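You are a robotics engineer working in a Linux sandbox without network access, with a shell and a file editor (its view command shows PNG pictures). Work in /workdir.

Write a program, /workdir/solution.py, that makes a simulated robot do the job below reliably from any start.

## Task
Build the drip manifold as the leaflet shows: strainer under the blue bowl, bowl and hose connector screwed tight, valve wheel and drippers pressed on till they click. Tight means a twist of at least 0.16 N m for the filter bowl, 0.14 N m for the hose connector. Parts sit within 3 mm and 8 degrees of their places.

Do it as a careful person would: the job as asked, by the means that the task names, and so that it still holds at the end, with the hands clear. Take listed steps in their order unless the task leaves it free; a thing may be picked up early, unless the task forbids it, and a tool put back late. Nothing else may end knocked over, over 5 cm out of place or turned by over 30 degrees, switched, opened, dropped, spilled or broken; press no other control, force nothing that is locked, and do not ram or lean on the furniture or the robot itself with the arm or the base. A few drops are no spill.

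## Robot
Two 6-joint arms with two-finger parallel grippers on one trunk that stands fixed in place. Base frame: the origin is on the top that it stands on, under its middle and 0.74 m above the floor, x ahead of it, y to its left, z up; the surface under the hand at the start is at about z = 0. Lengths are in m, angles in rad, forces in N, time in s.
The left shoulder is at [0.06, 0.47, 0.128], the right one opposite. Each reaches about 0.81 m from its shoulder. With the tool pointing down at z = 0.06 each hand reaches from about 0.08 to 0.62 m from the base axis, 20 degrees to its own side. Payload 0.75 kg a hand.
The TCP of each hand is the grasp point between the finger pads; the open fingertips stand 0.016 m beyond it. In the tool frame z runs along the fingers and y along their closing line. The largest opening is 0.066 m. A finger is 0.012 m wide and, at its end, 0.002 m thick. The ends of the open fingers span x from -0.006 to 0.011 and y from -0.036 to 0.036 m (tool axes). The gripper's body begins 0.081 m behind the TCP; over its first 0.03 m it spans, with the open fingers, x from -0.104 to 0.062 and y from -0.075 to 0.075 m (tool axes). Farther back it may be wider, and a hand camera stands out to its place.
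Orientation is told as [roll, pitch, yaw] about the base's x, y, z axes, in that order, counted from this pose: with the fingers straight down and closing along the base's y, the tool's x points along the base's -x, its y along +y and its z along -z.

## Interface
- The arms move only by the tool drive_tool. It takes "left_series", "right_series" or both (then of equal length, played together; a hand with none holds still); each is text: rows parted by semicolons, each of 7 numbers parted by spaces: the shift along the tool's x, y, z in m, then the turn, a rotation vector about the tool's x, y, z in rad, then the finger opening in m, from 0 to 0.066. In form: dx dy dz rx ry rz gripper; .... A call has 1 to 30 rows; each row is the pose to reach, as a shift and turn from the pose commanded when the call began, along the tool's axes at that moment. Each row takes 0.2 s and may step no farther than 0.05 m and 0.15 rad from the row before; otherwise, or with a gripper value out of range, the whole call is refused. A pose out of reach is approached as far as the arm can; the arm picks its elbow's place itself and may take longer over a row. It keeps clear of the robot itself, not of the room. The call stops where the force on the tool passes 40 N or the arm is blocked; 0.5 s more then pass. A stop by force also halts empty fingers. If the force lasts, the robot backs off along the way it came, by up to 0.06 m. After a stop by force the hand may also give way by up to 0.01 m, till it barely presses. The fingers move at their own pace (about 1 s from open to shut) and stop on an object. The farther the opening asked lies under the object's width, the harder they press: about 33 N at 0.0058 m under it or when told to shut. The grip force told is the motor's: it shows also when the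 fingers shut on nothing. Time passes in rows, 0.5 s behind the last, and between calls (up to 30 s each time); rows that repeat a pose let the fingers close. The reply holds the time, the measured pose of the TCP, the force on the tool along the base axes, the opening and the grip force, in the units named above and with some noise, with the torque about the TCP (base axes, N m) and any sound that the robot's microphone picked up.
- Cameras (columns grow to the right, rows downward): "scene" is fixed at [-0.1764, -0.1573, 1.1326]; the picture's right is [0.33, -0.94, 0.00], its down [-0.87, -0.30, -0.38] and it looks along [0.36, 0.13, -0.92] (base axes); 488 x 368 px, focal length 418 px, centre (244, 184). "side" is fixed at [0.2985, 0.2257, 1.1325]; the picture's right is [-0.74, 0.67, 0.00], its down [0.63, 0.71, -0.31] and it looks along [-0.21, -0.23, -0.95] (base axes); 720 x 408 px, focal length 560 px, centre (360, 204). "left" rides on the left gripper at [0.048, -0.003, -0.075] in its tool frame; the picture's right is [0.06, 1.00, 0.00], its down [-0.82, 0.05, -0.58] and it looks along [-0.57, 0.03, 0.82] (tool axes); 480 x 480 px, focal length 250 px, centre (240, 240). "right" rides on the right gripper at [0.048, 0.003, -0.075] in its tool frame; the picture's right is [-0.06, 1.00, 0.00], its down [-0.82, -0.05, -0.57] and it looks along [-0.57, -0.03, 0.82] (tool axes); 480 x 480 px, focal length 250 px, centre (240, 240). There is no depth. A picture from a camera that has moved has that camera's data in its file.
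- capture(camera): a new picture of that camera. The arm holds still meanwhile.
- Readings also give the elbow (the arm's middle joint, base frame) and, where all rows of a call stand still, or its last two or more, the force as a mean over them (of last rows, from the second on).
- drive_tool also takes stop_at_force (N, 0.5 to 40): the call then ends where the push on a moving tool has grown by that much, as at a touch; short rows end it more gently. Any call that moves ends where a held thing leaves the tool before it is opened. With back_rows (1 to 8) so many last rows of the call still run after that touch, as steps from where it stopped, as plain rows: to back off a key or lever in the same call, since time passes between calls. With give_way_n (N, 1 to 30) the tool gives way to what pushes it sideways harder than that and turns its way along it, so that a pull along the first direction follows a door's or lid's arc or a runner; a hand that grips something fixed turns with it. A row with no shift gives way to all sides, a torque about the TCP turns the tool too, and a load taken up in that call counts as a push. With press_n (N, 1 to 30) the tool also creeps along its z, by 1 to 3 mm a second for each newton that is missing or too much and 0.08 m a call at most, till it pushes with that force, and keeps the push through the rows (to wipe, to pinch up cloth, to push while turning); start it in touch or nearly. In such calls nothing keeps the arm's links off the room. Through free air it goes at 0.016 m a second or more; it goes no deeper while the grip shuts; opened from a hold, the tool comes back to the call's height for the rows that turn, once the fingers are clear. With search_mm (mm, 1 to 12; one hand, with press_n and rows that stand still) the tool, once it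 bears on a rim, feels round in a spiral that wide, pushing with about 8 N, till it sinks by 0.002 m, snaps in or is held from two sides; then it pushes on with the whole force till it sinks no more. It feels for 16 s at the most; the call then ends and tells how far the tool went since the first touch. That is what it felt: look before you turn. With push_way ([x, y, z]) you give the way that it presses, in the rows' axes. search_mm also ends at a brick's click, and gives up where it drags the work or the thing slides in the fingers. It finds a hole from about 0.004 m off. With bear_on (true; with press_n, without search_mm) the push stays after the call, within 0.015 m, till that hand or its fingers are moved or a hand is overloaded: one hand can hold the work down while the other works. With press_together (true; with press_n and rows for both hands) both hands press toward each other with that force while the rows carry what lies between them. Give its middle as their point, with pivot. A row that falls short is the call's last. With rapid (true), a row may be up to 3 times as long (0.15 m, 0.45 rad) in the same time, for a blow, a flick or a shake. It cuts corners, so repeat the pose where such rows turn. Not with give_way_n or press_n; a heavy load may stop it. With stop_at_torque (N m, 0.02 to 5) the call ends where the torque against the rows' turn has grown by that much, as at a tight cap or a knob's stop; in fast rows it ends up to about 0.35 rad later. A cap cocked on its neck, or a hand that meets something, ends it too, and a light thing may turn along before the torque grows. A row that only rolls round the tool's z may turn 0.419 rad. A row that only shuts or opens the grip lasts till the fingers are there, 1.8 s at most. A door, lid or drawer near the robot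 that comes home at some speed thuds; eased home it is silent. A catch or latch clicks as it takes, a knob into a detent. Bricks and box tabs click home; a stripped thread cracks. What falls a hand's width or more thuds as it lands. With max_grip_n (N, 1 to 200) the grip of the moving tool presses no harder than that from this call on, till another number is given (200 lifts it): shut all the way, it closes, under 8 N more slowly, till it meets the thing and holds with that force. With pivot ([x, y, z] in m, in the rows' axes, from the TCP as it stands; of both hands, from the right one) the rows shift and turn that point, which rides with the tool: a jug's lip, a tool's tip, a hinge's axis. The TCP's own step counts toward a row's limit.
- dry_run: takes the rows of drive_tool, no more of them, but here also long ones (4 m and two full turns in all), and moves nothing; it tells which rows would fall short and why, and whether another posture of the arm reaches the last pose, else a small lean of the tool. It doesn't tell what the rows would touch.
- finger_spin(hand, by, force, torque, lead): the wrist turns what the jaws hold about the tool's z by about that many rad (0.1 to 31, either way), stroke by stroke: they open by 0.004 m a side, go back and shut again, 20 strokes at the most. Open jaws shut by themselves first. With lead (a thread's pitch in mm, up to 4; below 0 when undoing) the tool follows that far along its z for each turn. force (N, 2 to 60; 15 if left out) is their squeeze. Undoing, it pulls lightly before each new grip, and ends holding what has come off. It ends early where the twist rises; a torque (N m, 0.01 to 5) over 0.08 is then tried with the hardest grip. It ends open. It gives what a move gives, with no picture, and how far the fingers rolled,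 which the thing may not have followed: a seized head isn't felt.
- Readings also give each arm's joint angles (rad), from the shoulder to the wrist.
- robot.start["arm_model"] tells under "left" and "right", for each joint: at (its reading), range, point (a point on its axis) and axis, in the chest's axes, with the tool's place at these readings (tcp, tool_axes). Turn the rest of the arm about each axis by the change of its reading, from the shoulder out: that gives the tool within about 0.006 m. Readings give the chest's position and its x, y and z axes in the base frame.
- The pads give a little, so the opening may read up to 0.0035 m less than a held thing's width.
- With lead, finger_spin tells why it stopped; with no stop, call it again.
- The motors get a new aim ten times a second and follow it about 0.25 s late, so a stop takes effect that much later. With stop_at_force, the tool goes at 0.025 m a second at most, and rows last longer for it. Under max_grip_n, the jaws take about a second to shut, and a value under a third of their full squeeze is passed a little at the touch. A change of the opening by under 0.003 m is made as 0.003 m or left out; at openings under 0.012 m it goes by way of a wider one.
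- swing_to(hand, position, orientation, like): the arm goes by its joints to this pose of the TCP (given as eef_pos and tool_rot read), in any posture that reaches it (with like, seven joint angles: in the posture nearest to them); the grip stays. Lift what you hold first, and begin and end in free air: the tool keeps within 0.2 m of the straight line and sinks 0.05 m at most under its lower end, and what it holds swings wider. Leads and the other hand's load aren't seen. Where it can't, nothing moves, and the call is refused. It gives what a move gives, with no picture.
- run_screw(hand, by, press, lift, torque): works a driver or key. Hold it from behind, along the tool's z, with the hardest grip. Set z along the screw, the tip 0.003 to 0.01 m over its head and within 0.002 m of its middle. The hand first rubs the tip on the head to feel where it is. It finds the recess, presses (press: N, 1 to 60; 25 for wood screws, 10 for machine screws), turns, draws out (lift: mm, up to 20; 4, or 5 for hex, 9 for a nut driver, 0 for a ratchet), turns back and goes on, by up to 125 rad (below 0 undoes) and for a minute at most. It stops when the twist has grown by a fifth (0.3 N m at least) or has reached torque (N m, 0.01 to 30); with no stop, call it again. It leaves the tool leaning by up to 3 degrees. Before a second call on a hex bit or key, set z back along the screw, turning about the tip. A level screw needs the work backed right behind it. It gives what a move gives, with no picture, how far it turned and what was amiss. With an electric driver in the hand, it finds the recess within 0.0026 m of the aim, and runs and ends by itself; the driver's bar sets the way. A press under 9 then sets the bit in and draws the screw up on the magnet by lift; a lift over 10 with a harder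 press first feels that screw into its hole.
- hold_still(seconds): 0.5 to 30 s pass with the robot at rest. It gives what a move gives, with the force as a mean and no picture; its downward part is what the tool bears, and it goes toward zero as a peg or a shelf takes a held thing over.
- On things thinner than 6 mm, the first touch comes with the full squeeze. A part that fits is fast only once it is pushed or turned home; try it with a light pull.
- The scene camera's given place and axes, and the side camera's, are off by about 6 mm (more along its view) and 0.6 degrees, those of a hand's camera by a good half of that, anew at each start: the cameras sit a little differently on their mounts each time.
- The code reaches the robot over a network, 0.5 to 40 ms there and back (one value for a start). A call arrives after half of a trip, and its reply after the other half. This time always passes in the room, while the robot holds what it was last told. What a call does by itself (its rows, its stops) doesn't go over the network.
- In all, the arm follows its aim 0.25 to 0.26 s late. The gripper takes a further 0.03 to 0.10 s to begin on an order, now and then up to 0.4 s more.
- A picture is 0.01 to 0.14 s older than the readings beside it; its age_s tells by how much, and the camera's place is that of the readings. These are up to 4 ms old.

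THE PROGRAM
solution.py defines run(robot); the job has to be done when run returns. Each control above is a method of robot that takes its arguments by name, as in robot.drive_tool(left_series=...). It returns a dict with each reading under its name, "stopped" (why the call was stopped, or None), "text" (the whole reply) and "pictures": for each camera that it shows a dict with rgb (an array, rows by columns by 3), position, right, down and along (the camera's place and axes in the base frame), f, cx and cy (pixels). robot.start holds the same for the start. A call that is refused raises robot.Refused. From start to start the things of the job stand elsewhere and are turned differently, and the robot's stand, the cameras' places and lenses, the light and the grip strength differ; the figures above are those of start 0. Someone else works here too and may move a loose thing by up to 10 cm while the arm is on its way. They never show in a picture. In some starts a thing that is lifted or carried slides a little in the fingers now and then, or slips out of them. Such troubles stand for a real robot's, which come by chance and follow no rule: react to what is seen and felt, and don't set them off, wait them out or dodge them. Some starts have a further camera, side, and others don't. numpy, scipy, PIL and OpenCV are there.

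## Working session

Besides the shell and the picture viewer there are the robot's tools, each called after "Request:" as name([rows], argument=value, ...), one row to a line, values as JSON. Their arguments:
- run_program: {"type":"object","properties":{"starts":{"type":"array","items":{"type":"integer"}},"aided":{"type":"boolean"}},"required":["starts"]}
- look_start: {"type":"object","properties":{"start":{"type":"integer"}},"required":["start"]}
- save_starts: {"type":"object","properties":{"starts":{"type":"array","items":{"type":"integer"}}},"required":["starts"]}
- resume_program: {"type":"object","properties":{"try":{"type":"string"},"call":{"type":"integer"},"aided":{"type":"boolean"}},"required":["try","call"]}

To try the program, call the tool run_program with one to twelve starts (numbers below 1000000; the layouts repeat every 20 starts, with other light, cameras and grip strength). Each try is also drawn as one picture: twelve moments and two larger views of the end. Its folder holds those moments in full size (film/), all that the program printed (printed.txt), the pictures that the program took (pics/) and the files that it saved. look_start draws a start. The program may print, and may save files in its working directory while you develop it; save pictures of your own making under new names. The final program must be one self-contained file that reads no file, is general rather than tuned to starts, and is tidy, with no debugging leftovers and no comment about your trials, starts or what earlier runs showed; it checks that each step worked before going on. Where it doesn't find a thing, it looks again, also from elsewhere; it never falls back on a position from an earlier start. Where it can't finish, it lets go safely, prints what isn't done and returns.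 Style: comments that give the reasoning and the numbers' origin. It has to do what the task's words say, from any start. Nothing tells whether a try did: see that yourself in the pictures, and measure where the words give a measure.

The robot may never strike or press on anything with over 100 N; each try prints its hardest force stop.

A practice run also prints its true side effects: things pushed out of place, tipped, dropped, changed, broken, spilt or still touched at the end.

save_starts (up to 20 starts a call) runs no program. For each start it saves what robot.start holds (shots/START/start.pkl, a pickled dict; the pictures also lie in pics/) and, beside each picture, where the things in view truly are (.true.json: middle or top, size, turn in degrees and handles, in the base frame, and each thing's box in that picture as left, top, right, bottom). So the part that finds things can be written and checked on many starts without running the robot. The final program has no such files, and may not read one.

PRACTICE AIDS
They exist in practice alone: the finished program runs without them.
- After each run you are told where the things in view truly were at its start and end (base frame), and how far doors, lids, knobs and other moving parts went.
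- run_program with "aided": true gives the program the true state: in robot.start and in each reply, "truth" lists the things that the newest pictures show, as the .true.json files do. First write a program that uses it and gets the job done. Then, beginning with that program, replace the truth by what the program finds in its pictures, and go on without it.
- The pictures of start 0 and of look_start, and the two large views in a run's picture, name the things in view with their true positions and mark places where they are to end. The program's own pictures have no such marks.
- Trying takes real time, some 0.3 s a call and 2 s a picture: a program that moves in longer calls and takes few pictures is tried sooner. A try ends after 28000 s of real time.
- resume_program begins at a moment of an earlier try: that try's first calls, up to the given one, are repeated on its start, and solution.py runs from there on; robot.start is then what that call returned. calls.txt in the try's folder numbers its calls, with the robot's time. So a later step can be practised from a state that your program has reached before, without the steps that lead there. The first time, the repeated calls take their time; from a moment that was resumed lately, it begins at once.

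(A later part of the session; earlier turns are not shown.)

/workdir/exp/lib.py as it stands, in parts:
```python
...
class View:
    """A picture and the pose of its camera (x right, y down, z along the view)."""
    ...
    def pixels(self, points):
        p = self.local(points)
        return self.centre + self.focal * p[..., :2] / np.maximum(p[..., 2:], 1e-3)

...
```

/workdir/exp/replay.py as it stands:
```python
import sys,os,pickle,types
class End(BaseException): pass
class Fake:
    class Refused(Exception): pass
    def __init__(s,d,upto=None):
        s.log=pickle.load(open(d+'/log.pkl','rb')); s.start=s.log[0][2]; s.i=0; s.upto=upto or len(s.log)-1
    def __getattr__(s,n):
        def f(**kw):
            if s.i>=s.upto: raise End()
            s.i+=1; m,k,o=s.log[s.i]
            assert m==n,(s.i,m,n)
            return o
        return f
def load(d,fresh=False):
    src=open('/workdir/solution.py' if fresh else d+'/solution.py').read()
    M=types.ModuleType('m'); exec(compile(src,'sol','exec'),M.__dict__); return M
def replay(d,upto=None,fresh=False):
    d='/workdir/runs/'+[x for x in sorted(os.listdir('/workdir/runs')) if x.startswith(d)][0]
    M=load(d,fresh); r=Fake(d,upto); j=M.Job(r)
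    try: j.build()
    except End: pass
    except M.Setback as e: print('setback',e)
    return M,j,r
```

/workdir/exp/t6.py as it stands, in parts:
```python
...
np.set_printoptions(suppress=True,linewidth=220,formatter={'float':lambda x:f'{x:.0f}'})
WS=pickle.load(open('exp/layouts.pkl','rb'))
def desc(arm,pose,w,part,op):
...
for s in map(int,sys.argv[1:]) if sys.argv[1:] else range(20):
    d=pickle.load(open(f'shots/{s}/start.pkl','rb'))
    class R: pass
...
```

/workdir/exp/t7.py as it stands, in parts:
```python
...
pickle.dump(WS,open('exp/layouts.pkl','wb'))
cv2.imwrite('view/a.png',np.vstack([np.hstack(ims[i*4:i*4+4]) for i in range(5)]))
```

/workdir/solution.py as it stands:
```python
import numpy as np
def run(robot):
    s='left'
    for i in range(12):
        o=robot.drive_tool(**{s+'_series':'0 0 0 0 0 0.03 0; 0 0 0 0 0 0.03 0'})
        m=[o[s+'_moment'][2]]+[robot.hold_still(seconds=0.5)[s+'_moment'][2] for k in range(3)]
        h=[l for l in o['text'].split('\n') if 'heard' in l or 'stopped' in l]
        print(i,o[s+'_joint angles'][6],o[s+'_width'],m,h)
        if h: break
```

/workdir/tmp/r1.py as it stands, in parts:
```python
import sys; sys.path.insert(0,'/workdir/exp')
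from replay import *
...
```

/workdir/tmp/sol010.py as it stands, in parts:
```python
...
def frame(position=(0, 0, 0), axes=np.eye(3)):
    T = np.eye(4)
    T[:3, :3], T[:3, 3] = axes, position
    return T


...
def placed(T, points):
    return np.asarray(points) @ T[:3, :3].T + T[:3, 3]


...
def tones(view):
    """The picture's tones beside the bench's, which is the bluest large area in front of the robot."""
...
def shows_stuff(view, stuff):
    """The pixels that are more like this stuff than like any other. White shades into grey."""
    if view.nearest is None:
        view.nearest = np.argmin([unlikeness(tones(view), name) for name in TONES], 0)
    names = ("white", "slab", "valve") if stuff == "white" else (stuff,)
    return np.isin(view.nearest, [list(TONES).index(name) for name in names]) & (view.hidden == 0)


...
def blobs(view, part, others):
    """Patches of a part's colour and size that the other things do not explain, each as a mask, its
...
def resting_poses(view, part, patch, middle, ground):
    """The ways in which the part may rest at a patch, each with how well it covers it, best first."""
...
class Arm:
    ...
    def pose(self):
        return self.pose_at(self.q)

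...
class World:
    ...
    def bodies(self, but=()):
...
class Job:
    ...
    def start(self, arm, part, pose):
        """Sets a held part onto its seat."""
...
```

View /workdir/start0/pics/000_scene.png

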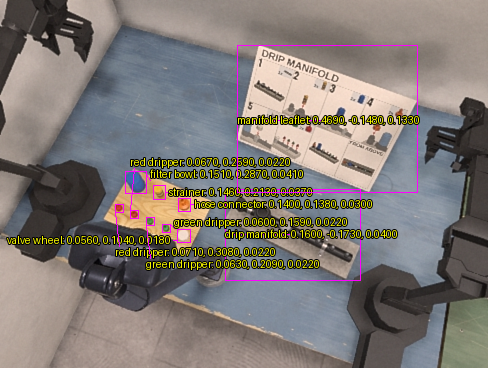

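```bash
cd /workdir && grep -n "==" runs/010_start0/log.txt | tr '\n' ';' ; echo; sed -n '/valve wheel loose/,$p' runs/010_start0/log.txt | cut -c1-200 | head -150
```

```text
16:  12 == strainer loose;24:  17 == strainer loose;33:  26 == strainer held;41:  34 == strainer loose;50:  44 == strainer held;58:  53 == strainer started;63:  57 == filter bowl loose;72:  67 == filter bowl held;80:  74 == filter bowl loose;89:  85 == filter bowl held;97: 102 == filter bowl started;201: 202 == hose connector loose;210: 212 == hose connector held;218: 220 == hose connector started;372: 354 == valve wheel loose;381: 367 == valve wheel held;389: 377 == valve wheel started;404: 389 == green dripper loose;413: 398 == green dripper held;421: 405 == green dripper loose;430: 414 == green dripper held;438: 422 == green dripper started;452: 434 == green dripper loose;461: 445 == green dripper held;469: 452 == green dripper loose;478: 466 == green dripper held;486: 478 == green dripper started;501: 490 == red dripper loose;
 354 == valve wheel loose
 355   go l [282.  361.8 304.2] yaw -34 lean -1
 356   go r [48.9 99.6 66.9] yaw -255 lean 1
 357  look r loc=1 [(0, 0.0), (114, 0.9)] bias [0.  0.1 0. ] man [ 158.3 -172.8] -98.1 t=636
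 357   resting white ok=1 87 1.00 foot [ 52.1 105.7   9. ] axis [0. 0.] 
 359  look r loc=1 [(0, 0.0), (90, 0.84)] bias [-0.1  0.   0. ] man [ 158.3 -172.8] -98.1 t=637
 359   resting white ok=1 96 0.93 foot [ 52.2 105.5   9. ] axis [0. 0.] 
 364   hover 0.55
 366   jaws 0 -> 30.4 32.9
 367 == valve wheel held
 370   go r [ 162.6 -148.8  119.1] yaw 66 lean 0
 371  look r loc=1 [(135, 0.87), (0, 0.0)] bias [-0.1  0.1  0.1] man [ 158.7 -173.2] -98.0 t=653
 371   held white ok=1 54 0.89 foot [ 1.  -0.1 21.2] axis [0.4 0.5] | seat foot [-1.3  0.1 30. ] axis [ 0. -0.] [([0.165, -0.151, 0.108], 0, 47.0, [0.099, 0.117])]
 375   hover 0.19
 376  look r loc=1 [(131, 0.86), (0, 0.0)] bias [-0.   0.1  0.1] man [ 158.8 -173.2] -98.0 t=657
 376   held white ok=1 59 0.98 foot [ 0.8 -0.  21.3] axis [0.4 0.5] | seat foot [-1.   0.1 11.9] axis [ 0.9 -0.3] [([0.165, -0.152, 0.09], 1, 48.0, [0.081, 0.099])]
 377   push 0 foot [-0.8  0.1  7.6] axis [ 0.4 -0.2] F [ 0.  -1.2  3.6] M [12. -4.  0.] roll 0.115 lag -2 w 30.4
 377 == valve wheel started
 378   push 3 foot [-0.8  0.1  7.6] axis [ 0.4 -0.2] F [ 1.2 -0.1  5.9] M [-18.   6.   0.] roll 0.115 lag -4 w 30.4
 379   push 6 foot [-0.7  0.1  7.4] axis [ 0.4 -0.2] F [ 0.1  0.4 16.7] M [-31.   8.  -1.] roll 0.115 lag -3 w 30.4
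 380   push 10 foot [-0.7  0.1  7.3] axis [ 0.4 -0.2] F [ 1.9  2.1 17.4] M [-25.   6.  -4.] roll 0.115 lag -4 w 30.4
 381   push 14 foot [0.8 0.1 1.1] axis [-0.2 -0.1] F [2.2 6.  3.9] M [-5.  2.  1.] roll 0.115 lag -3 w 30.4
 382    !! heard: snap
 382   push 18 foot [ 0.3  0.2 -0.6] axis [-0.1 -0.1] F [ 2.9  6.4 15.4] M [-16.   3.  -7.] roll 0.115 lag -4 w 30.4
 383   push 22 foot [ 0.2  0.1 -0.7] axis [0.1 0.1] F [ 1.1  5.7 28.2] M [-18.   5.  -6.] roll 0.113 lag -1 w 30.4
 384   push 26 foot [ 0.2  0.1 -0.9] axis [0.3 0.1] F [ 1.6  4.5 34.3] M [-17.  13.  -6.] roll 0.113 lag -3 w 30.4
 385   push 30 foot [ 0.2  0.1 -1.5] axis [0.4 0.1] F [ 2.3  4.9 32.5] M [-14.  12.  -6.] roll 0.113 lag -3 w 30.4
 386  look r loc=1 [(128, 0.86), (0, 0.0)] bias [-0.1  0.1  0.1] man [ 158.9 -173.3] -98.0 t=666
 386   held white ok=1 54 0.95 foot [ 0.5 -0.  21. ] axis [0.5 0.5] | seat foot [-0.2  0.2 -1. ] axis [0.4 0.1] [([0.165, -0.153, 0.077], 0, 48.0, [0.068, 0.086])]
 387   jaws 45 -> 45.3 0.1
 389  look r loc=1 [(175, 0.84), (40, 1.0)] bias [-0.  0.  0.] man [ 159.  -173.4] -98.1 t=669
 389   seated white ok=1 88 0.97 foot [-0.3 -0.  -0.5] axis [ 0.4 -0.2] [([0.165, -0.153, 0.077], 0, 48.0, [0.068, 0.086])]
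 389 == green dripper loose
 390   go r [ 279.1 -361.   300.4] yaw 34 lean -0
 391   go l [ 55.7 158.4  82.8] yaw -90 lean -0
 392  look l loc=1 [(120, 0.69), (62, 1.0)] bias [-0.1 -0.1  0.1] man [ 159.1 -173.5] -98.1 t=679
 392   resting green ok=1 60 1.00 foot [ 56.4 160.8   9. ] axis [0. 0.] 
 394  look l loc=1 [(28, 0.65), (38, 1.0)] bias [-0.1 -0.1 -0.1] man [ 159.2 -173.6] -98.1 t=680
 394   resting green ok=1 61 0.84 foot [ 56.3 160.5   8.9] axis [0. 0.] 
 395   hover 0.60
 397   jaws 0 -> 18.9 33.2
 398 == green dripper held
 399   go l [104.2  49.5  51. ] yaw -105 lean 0
 400  look l loc=1 [(8, 0.8), (53, 1.0)] bias [0.1 0.1 0. ] man [ 159.1 -173.5] -98.1 t=688
 400   held green ok=1 46 1.00 foot [ 1.1 -0.2 20.9] axis [0.4 0.1] | seat foot [-286.6  -85.6  -32.8] axis [-0.2 -0.2] [([0.063, 0.209, 0.022], 0, 86.0, [0.009, 0.034]), ([0.108, 0.049, 0.043], 0, 65
 402   push 3 foot [106.2  49.   -0.1] axis [0.2 0.1] F [ 0.3  0.5 10.1] M [16. -4.  7.] roll -0.401 lag 1 w 18.7
 403   jaws 34 -> 33.7 0.1
 405  look l loc=1 [(22, 0.69), (57, 1.0)] bias [0.1 0.1 0.1] man [ 159.1 -173.5] -98.1 t=693
 405   resting green ok=1 58 0.91 foot [106.   48.7   0. ] axis [0. 0.] 
 405 == green dripper loose
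 406   go l [280.3 361.9 302.2] yaw -34 lean -0
 408   go r [105.5  50.8  73.5] yaw 75 lean -0
 409  look r loc=1 [(15, 0.29), (117, 1.0)] bias [ 0.1 -0.   0.1] man [ 159.  -173.2] -98.1 t=704
 409   resting green ok=1 57 0.95 foot [105.9  48.5   0. ] axis [0. 0.] 
 411  look r loc=1 [(1, 0.07), (76, 0.79)] bias [0.1 0.  0.1] man [ 159.  -173.2] -98.1 t=706
 411   resting green ok=1 71 0.97 foot [106.2  48.1  -0. ] axis [0. 0.] 
 411   hover 0.92
 413   jaws 0 -> 18.7 33.0
 414 == green dripper held
 417   go r [ 149.  -245.5  110.2] yaw 67 lean 0
 418  look r loc=1 [(264, 0.95), (0, 0.0)] bias [0.1 0.3 0.1] man [ 158.9 -173.4] -98.1 t=716
 418   held green ok=1 35 0.83 foot [-0.4 -0.1 19.1] axis [ 0.5 -0.2] | seat foot [ 0.1  0.2 28.2] axis [0.2 0.1] [([0.063, 0.209, 0.022], 0, 86.0, [0.009, 0.034]), ([0.151, -0.247, 0.104], 0, 56.0, [
 420   hover 0.29
 421  look r loc=1 [(237, 0.92), (0, 0.0)] bias [0.  0.2 0.2] man [ 159.  -173.4] -98.0 t=719
 421   held green ok=1 32 0.76 foot [-0.5 -0.  19.2] axis [ 0.3 -0.2] | seat foot [-1.1 -0.2 11.9] axis [ 0.8 -0.2] [([0.063, 0.209, 0.022], 0, 86.0, [0.009, 0.034]), ([0.151, -0.246, 0.088], 1, 56.0,
 422   push 0 foot [ 0.5 -0.6  8. ] axis [-0.3  0.1] F [ 0.  -1.4  6.8] M [11. -4. -3.] roll 0.054 lag 0 w 18.7
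 422 == green dripper started
 423   push 3 foot [ 0.5 -0.6  8. ] axis [-0.3  0.1] F [1.2 1.2 6.8] M [ 0.  3. -1.] roll 0.054 lag 0 w 18.7
 424   push 6 foot [ 0.5 -0.6  7.9] axis [-0.3  0.1] F [2.  1.8 8. ] M [-8.  6. -5.] roll 0.054 lag 0 w 18.7
 425   push 10 foot [ 0.9 -0.4  6.1] axis [-0.1 -0. ] F [3.4 4.5 4.7] M [-9. -2. -3.] roll 0.054 lag 0 w 18.5
 426   push 14 foot [ 1.3 -0.3  3.1] axis [-0.3  0. ] F [1.5 7.1 5.5] M [-4.  0.  2.] roll 0.054 lag 0 w 18.5
 427   push 18 foot [ 1.2 -0.2  1.8] axis [-0.2  0. ] F [ 3.6  5.9 19.3] M [-14.  10.  -6.] roll 0.054 lag 0 w 18.3
 428   push 22 foot [ 1.  -0.4  0.9] axis [-0.  0.] F [ 2.8  6.  23.1] M [-15.   6.  -2.] roll 0.054 lag 0 w 18.3
 429   push 26 foot [ 1.3 -0.4 -0.6] axis [ 0.2 -0. ] F [ 2.8  6.6 25. ] M [-8.  6.  0.] roll 0.056 lag -2 w 18.5
 430   push 30 foot [ 1.7 -0.4 -2.3] axis [ 0.3 -0. ] F [ 2.3  7.7 24.9] M [-10.   0.  -3.] roll 0.054 lag 2 w 18.3
 431  look r loc=1 [(226, 0.92), (0, 0.0)] bias [0.  0.1 0.1] man [ 159.  -173.4] -98.0 t=728
 431   held green ok=1 41 0.93 foot [-1.8 -0.2 16.7] axis [-0.3 -0.2] | seat foot [0.4 0.2 0.2] axis [-0.2  0.1] [([0.063, 0.209, 0.022], 0, 86.0, [0.009, 0.034]), ([0.151, -0.248, 0.077], 5, 51.0, [0
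 432   jaws 34 -> 33.2 0.0
 434  look r loc=1 [(359, 0.94), (0, 0.0)] bias [-0.  0. -0.] man [ 159.  -173.5] -98.0 t=730
 434   seated green ok=1 61 0.82 foot [ 0.2 -0.2  2.1] axis [-0.5 -0.2] [([0.063, 0.209, 0.022], 0, 86.0, [0.009, 0.034]), ([0.151, -0.247, 0.078], 0, 56.0, [0.065, 0.09])]
 434 == green dripper loose
 436   go r [ 279.8 -363.3  301.4] yaw 34 lean -0
 438   go l [ 60.8 209.   81.4] yaw -90 lean -0
 439  look l loc=1 [(83, 0.56), (77, 1.0)] bias [-0.  -0.1  0.1] man [ 159.1 -173.5] -98.1 t=744
 439   resting green ok=1 60 1.00 foot [ 60.  210.6   9. ] axis [0. 0.] 
 441  look l loc=1 [(33, 0.56), (54, 1.0)] bias [-0.1 -0.1  0. ] man [ 159.2 -173.6] -98.1 t=745
 441   resting green ok=1 59 0.82 foot [ 60.  210.5   9. ] axis [0. 0.] 
 442   hover 0.94
 444   jaws 0 -> 18.9 32.9
 445 == green dripper held
 446   go l [104.8  48.8  50.5] yaw -105 lean -0
 447  look l loc=1 [(8, 0.73), (52, 1.0)] bias [0.2 0.  0.1] man [ 159.1 -173.5] -98.1 t=753
 447   held green ok=1 44 1.00 foot [ 1.1 -0.2 21.1] axis [-0.1  0.1] | seat foot [-325.7  -84.7  -33.5] axis [-0.1 -0.3] [([0.108, 0.047, 0.042], 1, 71.0, [0.029, 0.055]), ([0.151, -0.247, 0.078], 0,
 449   push 3 foot [105.8  48.7  -0.1] axis [0.1 0.1] F [-0.4  1.  11.4] M [18. -5.  3.] roll -0.400 lag 5 w 18.9
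 450   jaws 34 -> 33.9 0.2
 452  look l loc=1 [(21, 0.64), (57, 1.0)] bias [0.1 0.1 0.1] man [ 159.1 -173.5] -98.1 t=758
 452   resting green ok=1 55 0.86 foot [105.7  48.8   0. ] axis [0. 0.] 
 452 == green dripper loose
 453   go l [279.7 361.8 302.2] yaw -34 lean 0
 455   go r [104.6  53.9  73.4] yaw 75 lean -0
 456  look r loc=1 [(6, 0.12), (116, 0.98)] bias [0.1 0.1 0. ] man [ 159.1 -173.5] -98.1 t=770
 456   resting green ok=1 52 0.90 foot [105.8  48.9  -0. ] axis [0. 0.] 
 458  look r loc=1 [(0, 0.0), (88, 0.91)] bias [0.1 0.1 0.1] man [ 159.1 -173.5] -98.1 t=772
 458   resting green ok=1 73 1.00 foot [105.9  48.4  -0. ] axis [0. 0.] 
 463   hover 0.83
 465   jaws 0 -> 18.9 33.1
 466 == green dripper held
 469   go r [ 143.4 -284.4  113. ] yaw 66 lean -0
 470  look r loc=1 [(248, 0.95), (0, 0.0)] bias [0.1 0.2 0. ] man [ 159.  -173.6] -98.1 t=787
 470   held green ok=1 24 0.75 foot [ 0.8 -0.  20. ] axis [0.1 0.2] | seat foot [ 0.4 -0.1 29.9] axis [ 0.3 -0.1] [([0.145, -0.287, 0.106], 1, 45.0, [0.093, 0.118]), ([0.151, -0.247, 0.078], 0, 56.0, 
 476   hover 0.28
 477  look r loc=1 [(225, 0.95), (0, 0.0)] bias [-0.   0.1  0.1] man [ 159.  -173.6] -98.0 t=794
 477   held green ok=1 32 0.76 foot [ 0.8 -0.1 20. ] axis [-0.2  0.1] | seat foot [-0.8  0.4 11.4] axis [ 1.  -0.3] [([0.146, -0.286, 0.087], 1, 45.0, [0.074, 0.1]), ([0.151, -0.247, 0.078], 0, 56.0, 
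 478   push 0 foot [0.6 0.1 5.6] axis [-0.5  0.1] F [0.2 1.6 2.9] M [-8.  5. -1.] roll 0.007 lag -10 w 18.3
 478 == green dripper started
 479   push 3 foot [0.6 0.2 4. ] axis [-0.4  0.1] F [1.9 3.3 3.7] M [ 0. -5. -1.] roll 0.007 lag -10 w 18.3
 480   push 6 foot [0.5 0.2 2.8] axis [-0.5  0.1] F [-0.1  3.2  4. ] M [-15.   9.  -2.] roll 0.007 lag -10 w 18.3
 481   push 10 foot [ 0.3 -0.   2.2] axis [-0.4  0.1] F [ 0.7  3.2 16.6] M [-21.   6.  -4.] roll 0.007 lag -10 w 18.3
 482   push 14 foot [ 0.3 -0.   2.2] axis [-0.4  0.2] F [ 0.3  2.8 20.5] M [-16.  11.  -4.] roll 0.007 lag -10 w 18.3
 483    !! heard: snap
 483   push 18 foot [0.2 0.1 1.1] axis [-0.2  0.3] F [ 0.6  3.2 16.2] M [-6. -8. -8.] roll 0.002 lag -6 w 18.3
 484   push 22 foot [0.2 0.  0.7] axis [-0.2  0.3] F [ 1.8  3.3 27.6] M [-14.   2.  -8.] roll 0.003 lag -10 w 18.3
 485   push 26 foot [ 0.4 -0.1 -0.8] axis [-0.   0.3] F [ 2.1  4.3 20.5] M [-1. -5. -1.] roll 0.002 lag -10 w 18.3
 486   push 30 foot [ 0.4 -0.2 -2.2] axis [0.2 0.3] F [ 2.   5.2 26.2] M [-16.   0.  -4.] roll 0.002 lag -10 w 18.3
 487  look r loc=1 [(224, 0.95), (0, 0.0)] bias [ 0.  -0.2  0.1] man [ 159.  -173.6] -98.0 t=803
 487   held green ok=1 31 0.76 foot [-0.7 -0.1 18.3] axis [-0.5  0.2] | seat foot [-0.7  0.4 -0.6] axis [-0.2  0.3] [([0.145, -0.287, 0.077], 0, 46.0, [0.064, 0.089]), ([0.151, -0.247, 0.078], 0, 56.0
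 488   jaws 34 -> 33.2 0.1
 490  look r loc=1 [(341, 0.92), (0, 0.0)] bias [-0.  0. -0.] man [ 159.  -173.7] -98.0 t=806
 490   seated green ok=1 57 0.80 foot [-0.6  0.2 -0.5] axis [-0.3  0.2] [([0.145, -0.287, 0.077], 0, 46.0, [0.064, 0.089]), ([0.151, -0.247, 0.078], 0, 56.0, [0.065, 0.09])]
 490 == red dripper loose
 491   go r [ 279.8 -361.6  300.3] yaw 34 lean 0
 491 Traceback (most recent call last):
  File "solution.py", line 1661, in debug_run
    try: body(r)
         ~~~~^^^
  File "solution.py", line 1685, in <lambda>
    def run(robot): debug_run(robot, lambda r: Job(r).build())
                                               ~~~~~~~~~~~~^^
  File "solution.py", line 1580, in build
    self.advance(part)
    ~~~~~~~~~~~~^^^^^^
  File "solution.py", line 1622, in new
    r = old(self, *a, **k)
  File "solution.py", line 1561, in advance
    self.take(arm, part, pose)
    ~~~~~~~~~^^^^^^^^^^^^^^^^^
  File "solution.py", line 1457, in take
    self.travel(arm, pose, part.height - part.grip_height + 0.035)
    ~~~~~~~~~~~^^^^^^^^^^^^^^^^^^^^^^^^^^^^^^^^^^^^^^^^^^^^^^^^^^^
  File "solution.py", line 1399, in travel
```

```bash
cd /workdir && cat shots/0/pics/000_scene.true.json 2>/dev/null | head -c 3000 || ls shots/0 shots/0/pics; ls runs/010_start0 | grep -v '^d0' ; python3 - <<'E'
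import pickle
L=pickle.load(open('/workdir/runs/010_start0/log.pkl','rb'))
print(L[24][0],L[24][1]); print(L[24][2]['text']); print(list(L[24][2].keys()))
E
```

```text
{"time_s": 0.0, "things": [{"name": "drip manifold", "centre": [0.16, -0.173, 0.04], "size": [0.36, 0.1, 0.08], "yaw": -98.0, "tilt": 0, "foot_top_z": [0.0, 0.08], "box": [225, 189, 360, 280]}, {"name": "strainer", "centre": [0.146, 0.213, 0.037], "size": [0.022, 0.022, 0.056], "yaw": 86.0, "tilt": 0, "foot_top_z": [0.009, 0.065], "box": [153, 185, 165, 199]}, {"name": "filter bowl", "centre": [0.151, 0.287, 0.041], "size": [0.046, 0.046, 0.064], "yaw": 86.0, "tilt": 0, "foot_top_z": [0.009, 0.073], "box": [125, 171, 146, 193]}, {"name": "hose connector", "centre": [0.14, 0.138, 0.03], "size": [0.034, 0.034, 0.042], "yaw": 86.0, "tilt": 0, "foot_top_z": [0.009, 0.051], "box": [178, 198, 190, 211]}, {"name": "valve wheel", "centre": [0.056, 0.104, 0.018], "size": [0.032, 0.032, 0.018], "yaw": 86.0, "tilt": 0, "foot_top_z": [0.009, 0.027], "box": [177, 229, 190, 242]}, {"name": "red dripper", "centre": [0.071, 0.308, 0.022], "size": [0.02, 0.02, 0.025], "yaw": 86.0, "tilt": 0, "foot_top_z": [0.009, 0.034], "box": [115, 204, 123, 212]}, {"name": "green dripper", "centre": [0.063, 0.209, 0.022], "size": [0.02, 0.02, 0.025], "yaw": 86.0, "tilt": 0, "foot_top_z": [0.009, 0.034], "box": [146, 217, 154, 225]}, {"name": "green dripper", "centre": [0.06, 0.159, 0.022], "size": [0.02, 0.02, 0.025], "yaw": 86.0, "tilt": 0, "foot_top_z": [0.009, 0.034], "box": [162, 224, 170, 232]}, {"name": "red dripper", "centre": [0.067, 0.259, 0.022], "size": [0.02, 0.02, 0.025], "yaw": 86.0, "tilt": 0, "foot_top_z": [0.009, 0.034], "box": [130, 210, 138, 218]}, {"name": "manifold leaflet", "centre": [0.469, -0.148, 0.133], "size":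 [0.42, 0.193, 0.265], "yaw": -95.0, "tilt": 0, "foot_top_z": [0.0, 0.265], "box": [237, 45, 417, 192]}, {"name": "scrap tray", "centre": [0.23, -0.717, 0.013], "size": [0.095, 0.13, 0.025], "yaw": -89.0, "tilt": 0, "foot_top_z": [0.0, 0.025]}]}calls.txt
film
film.png
log.pkl
log.txt
pics
printed.txt
solution.py
drive_tool {'left_series': '0.000928 -0.000016 0.003512 0.000899 0.012873 -0.000178 0.044000; 0.000928 -0.000016 0.003512 0.000899 0.012873 -0.000178 0.044000'}
clock: 48.5
left_eef_pos: [0.1422, 0.2085, 0.0635]
left_tool_rot: [-0.021, -0.02, -1.319]
left_wrist_force: [-0.1, -0.7, 2.3]
left_moment: [-0.01, 0.01, 0.0]
left_width: 0.044
left_gripper_force: 0.0
left_joint angles: [1.25, -0.119, 0.0, 2.292, 0.026, 0.951, -0.086]
left_elbow: [0.0669, 0.4481, 0.4329]
right_eef_pos: [0.2857, -0.3633, 0.3028]
right_tool_rot: [-0.054, -0.003, 0.599]
right_wrist_force: [4.0, 2.7, 3.7]
right_moment: [-0.11, 0.13, 0.01]
right_width: 0.066
right_gripper_force: 0.1
right_joint angles: [0.483, -0.339, 0.0, 1.669, -0.054, 1.803, -0.129]
right_elbow: [0.0207, -0.4901, 0.431]
left joints allow a turn about the tool's z of: [2.967, -3.142]
chest position: [-0.0, -0.0001, 0.128]
chest axes: [[1.0, 0.0, 0.0], [0.0, 1.0, 0.0], [0.0, 0.0, 1.0]]
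['stopped', 'text', 'clock', 'left_eef_pos', 'left_tool_rot', 'left_wrist_force', 'left_moment', 'left_width', 'left_gripper_force', 'left_joint angles', 'left_elbow', 'right_eef_pos', 'right_tool_rot', 'right_wrist_force', 'right_moment', 'right_width', 'right_gripper_force', 'right_joint angles', 'right_elbow', "left joints allow a turn about the tool's z of", 'chest position', 'chest axes', 'truth', 'pictures']
```

```bash
cd /workdir && python3 - <<'E'
import pickle,sys,numpy as np
sys.path.insert(0,'exp')
from scipy.spatial.transform import Rotation
np.set_printoptions(suppress=True,precision=3,linewidth=200)
L=pickle.load(open('runs/010_start0/log.pkl','rb'))
FD=np.diag([-1,1,-1.])
for a,b in((186,202),(335,354)):
  for i in range(a,b):
    n,k,o=L[i]
    if n!='drive_tool': continue
    R=Rotation.from_euler('xyz',o['right_tool_rot']).as_matrix()@FD
    M=np.array(o['right_moment']); print(i,o['right_joint angles'][6],M,round(M@R[:,2],3),o['right_wrist_force'],o['right_width'])
tw=[];mz=[]
for i in range(106,185):
    n,k,o=L[i]
    if n=='drive_tool' and o['right_gripper_force']>20 and ';' in k['right_series']:
        R=Rotation.from_euler('xyz',o['right_tool_rot']).as_matrix()@FD; M=np.array(o['right_moment']); tw.append(M@R[:,2]); mz.append(M[2])
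print(np.mean(tw),np.std(tw),np.mean(mz),np.std(mz))
E
cat runs/01[123]*/printed.txt | cut -c1-200 | head -90
```

```text
187 1.634 [ 0.19 -0.02  0.04] -0.031 [-1.2, -4.3, -0.5] 0.0568
188 -0.522 [-0.15  0.02  0.01] -0.018 [0.9, 5.0, -0.7] 0.0568
189 -1.368 [ 0.12 -0.04 -0.01] 0.015 [0.3, 2.7, -1.9] 0.0568
190 -1.375 [-0.01  0.2   0.01] -0.01 [0.1, 2.3, 1.5] 0.0411
191 -1.08 [0.17 0.03 0.03] -0.022 [-0.5, 0.0, 4.3] 0.0411
192 -0.78 [ 0.19 -0.26  0.09] -0.081 [-1.2, -6.9, 2.5] 0.0411
193 -0.471 [0.18 0.05 0.06] -0.05 [-1.2, -6.6, 4.7] 0.0411
194 -0.176 [ 0.11 -0.13  0.09] -0.084 [-1.0, -3.6, 2.0] 0.0411
195 0.127 [ 0.29 -0.02  0.05] -0.035 [-0.7, -5.1, 2.4] 0.0411
196 0.421 [ 0.16 -0.03  0.09] -0.081 [-0.7, -5.6, 2.9] 0.0411
197 0.716 [0.66 0.15 0.2 ] -0.168 [-1.5, -5.2, 0.7] 0.0411
198 1.002 [0.64 0.09 0.32] -0.291 [-1.2, -5.7, 1.8] 0.0411
200 1.028 [0.   0.04 0.03] -0.031 [-0.6, -2.4, -0.6] 0.0572
201 1.026 [ 0.16 -0.01  0.02] -0.012 [-0.8, -0.7, -3.6] 0.0572
335 -0.112 [ 0.07 -0.12 -0.05] 0.057 [3.2, 2.2, 3.0] 0.0572
336 -0.112 [ 0.08 -0.08  0.01] -0.004 [3.0, 2.1, 3.3] 0.0572
337 -0.112 [ 0.08 -0.1   0.  ] 0.006 [3.0, 3.0, 1.9] 0.0572
339 -0.112 [ 0.08 -0.11  0.  ] 0.007 [3.4, 2.6, 1.5] 0.0572
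340 -0.112 [ 0.13 -0.15 -0.02] 0.03 [3.5, 2.6, 1.4] 0.0572
341 -0.112 [ 0.05 -0.13 -0.01] 0.017 [3.8, 2.7, 2.3] 0.0572
342 -0.112 [ 0.1  -0.09  0.02] -0.013 [2.9, 2.2, 1.8] 0.0572
343 -0.112 [ 0.1  -0.12 -0.02] 0.028 [3.3, 3.1, 2.2] 0.0572
344 -0.112 [ 0.12 -0.11  0.  ] 0.008 [3.4, 1.9, 2.9] 0.0572
345 -0.112 [ 0.06 -0.08 -0.04] 0.045 [3.7, 2.5, 2.6] 0.0572
347 -0.112 [ 0.06 -0.13 -0.03] 0.037 [3.2, 2.4, 1.9] 0.0572
348 -0.112 [ 0.07 -0.14 -0.02] 0.028 [2.9, 1.3, 2.7] 0.0572
349 -0.112 [ 0.07 -0.09  0.01] -0.004 [3.5, 3.0, 2.6] 0.0572
350 -0.112 [ 0.05 -0.14  0.02] -0.013 [3.6, 2.2, 1.9] 0.0572
352 -0.112 [ 0.09 -0.11 -0.01] 0.017 [3.0, 1.4, 2.3] 0.0572
353 -0.112 [ 0.06 -0.08 -0.02] 0.025 [2.7, 2.3, 2.6] 0.0572
-0.03820897180688925 0.024894183652309474 0.05370370370370371 0.024136670755749802
0 1.07 [0.82, 0.78, 0.77, 0.8] []
1 1.18 [0.69, 0.66, 0.66, 0.68] []
2 1.307 [0.28, 0.29, 0.27, 0.27] []
3 1.395 [0.48, 0.54, 0.51, 0.51] []
4 1.489 [0.63, 0.57, 0.58, 0.51] []
5 1.609 [0.27, 0.29, 0.26, 0.28] []
6 1.707 [0.3, 0.29, 0.27, 0.24] []
7 1.803 [0.34, 0.37, 0.3, 0.34] []
8 1.902 [0.39, 0.45, 0.42, 0.37] []
9 2.025 [0.02, 0.05, -0.02, 0.01] []
10 2.108 [0.22, 0.19, 0.15, 0.15] []
11 2.222 [-0.04, 0.03, -0.03, -0.02] ['stopped in row 2 (right hand): the held thing left the tool; the commanded pose is now the measured one']
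0 -0.023 [0.06, 0.02, 0.0, 0.06] []
1 0.072 [0.03, 0.05, 0.05, 0.04] []
2 0.175 [0.02, 0.04, 0.01, 0.03] []
3 0.274 [0.01, 0.03, 0.01, 0.01] []
4 0.374 [0.03, 0.03, 0.0, 0.04] []
5 0.471 [-0.02, 0.01, -0.01, 0.01] []
6 0.574 [0.03, 0.03, 0.01, 0.01] []
7 0.675 [0.04, 0.03, -0.01, 0.0] []
8 0.773 [0.02, 0.02, 0.06, 0.03] []
9 0.874 [-0.06, 0.01, 0.0, -0.02] []
10 0.972 [0.01, 0.05, 0.06, 0.0] []
11 1.073 [0.02, -0.01, -0.02, -0.03] []
12 1.176 [0.0, 0.02, 0.04, 0.04] []
13 1.272 [-0.02, 0.03, -0.02, -0.02] []
14 1.368 [-0.01, -0.04, -0.01, -0.03] []
15 1.473 [-0.01, -0.01, -0.02, -0.01] []
16 1.573 [-0.04, 0.01, -0.01, -0.01] []
17 1.674 [0.0, -0.02, 0.04, 0.01] []
18 1.768 [-0.01, 0.03, 0.03, -0.01] []
19 1.873 [-0.02, 0.0, 0.0, -0.01] []
20 1.974 [0.0, 0.01, -0.02, 0.01] []
21 2.08 [0.04, 0.05, 0.02, 0.04] []
0 0.176 0.033 [0.29, 0.31, 0.28, 0.3] []
1 0.145 0.033 [0.27, 0.29, 0.26, 0.27] []
2 0.119 0.033 [0.27, 0.24, 0.27, 0.21] []
3 0.093 0.033 [0.29, 0.29, 0.24, 0.31] []
4 0.072 0.033 [0.39, 0.4, 0.4, 0.38] []
5 0.033 0.033 [0.36, 0.33, 0.32, 0.32] []
6 0.005 0.033 [0.42, 0.33, 0.35, 0.35] []
7 -0.024 0.033 [0.35, 0.36, 0.34, 0.32] []
8 -0.058 0.0328 [0.3, 0.28, 0.27, 0.24] []
9 -0.093 0.0328 [0.27, 0.23, 0.23, 0.22] []
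10 -0.131 0.0326 [0.2, 0.22, 0.18, 0.2] []
11 -0.162 0.0323 [0.17, 0.1, 0.01, -0.02] []
```

```bash
cd /workdir && cat src/[0-9]*.py exp/dbg.py > exp/lib.py && cat > exp/wall.py <<'E'
import sys; sys.path.insert(0,'/workdir/exp')
from lib import *
WS=pickle.load(open('exp/layouts.pkl','rb'))
ims=[]
for s in (0,1,3,5,8,10,12,16):
    d=pickle.load(open(f'shots/{s}/start.pkl','rb'))
    v=View(d['pictures']['scene'])
    g=np.mgrid[0.7:-0.4:-0.003,0.8:-0.8:-0.003,0:1].transpose(1,2,3,0)[:,:,0]
    im=cv2.remap(v.rgb,v.pixels(g).astype(np.float32),None,cv2.INTER_LINEAR)
    for y in (0.59,-0.59,0.65,-0.65): 
        c=int((0.8-y)/0.003); im[::4,c]=(255,0,0) if abs(y)<0.6 else (0,255,0)
    cv2.putText(im,str(s),(5,25),0,0.9,(255,255,0),2)
    ims.append(im)
cv2.imwrite('view/a.png',np.vstack([np.hstack(ims[i:i+2]) for i in range(0,8,2)])[...,::-1])
E
python3 exp/wall.py
```

```text
(no output)
```

View /workdir/view/a.png

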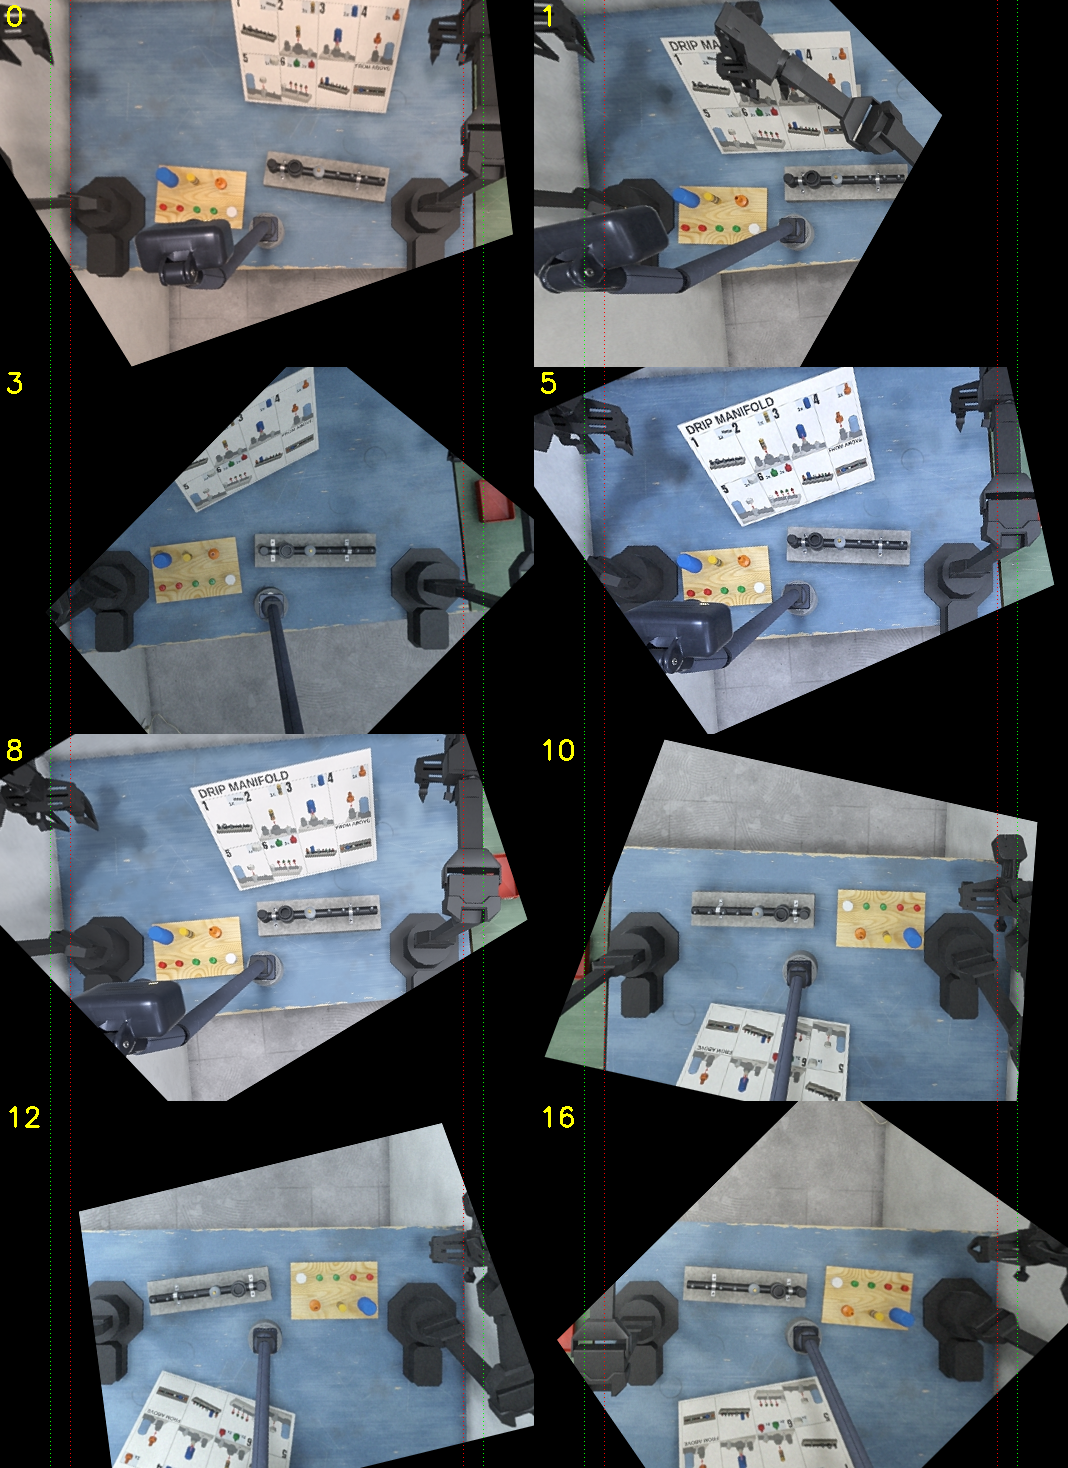

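```bash
cd /workdir && cat > exp/t8.py <<'E'
import sys; sys.path.insert(0,'/workdir/exp')
from replay import *
import numpy as np, cv2
M,j,r=replay('010',12)
w=j.world; ims=[]
for v,_ in w.wide_views:
    p=w.parts[0]; p.pose=M.frame((0.144,0.214,0.009)); c=v.pixels(M.placed(p.pose,(0,0,0.028))).astype(int); p.pose=None
    m=M.shows_stuff(v,'yellow'); t=M.tones(v)
    a=v.rgb.copy(); b=a.copy(); b[m]=(255,0,255)
    cr=lambda im: cv2.resize(cv2.getRectSubPix(im,(60,60),tuple(map(float,c))),None,fx=5,fy=5,interpolation=cv2.INTER_NEAREST)
    ims.append(np.vstack([cr(a),cr(b)]))
    print('view',v.pose[:3,3],t[c[1],c[0]])
    for blob in M.blobs(v,p,w.bodies()):
        print('  blob',blob[0].sum(),blob[1],[(round(c,2),T[2,2].round(1)) for c,T in M.resting_poses(v,p,*blob)[:3]])
cv2.imwrite('view/a.png',np.hstack(ims)[...,::-1])
E
python3 exp/t8.py
```

```text
view [-0.2 -0.2  1.1] [-0.9  0.1 -0. ]
  blob 73 [156.6 188.7] [(np.float64(0.54), np.float64(-1.0)), (np.float64(0.5), np.float64(1.0)), (np.float64(0.18), np.float64(0.0))]
view [0.3 0.2 1.1] [-0.9  0.1  0.2]
  blob 23 [415.4 320.4] [(np.float64(0.17), np.float64(1.0)), (np.float64(0.16), np.float64(-1.0)), (np.float64(0.08), np.float64(0.0))]
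view [ 0.2 -0.3  0.4] [-0.3 -0.  -0.3]
  blob 358 [262.  447.9] [(np.float64(0.37), np.float64(-1.0)), (np.float64(0.33), np.float64(0.0)), (np.float64(0.32), np.float64(0.0))]
view [0.2 0.3 0.4] [-0.6  0.1  0.3]
```

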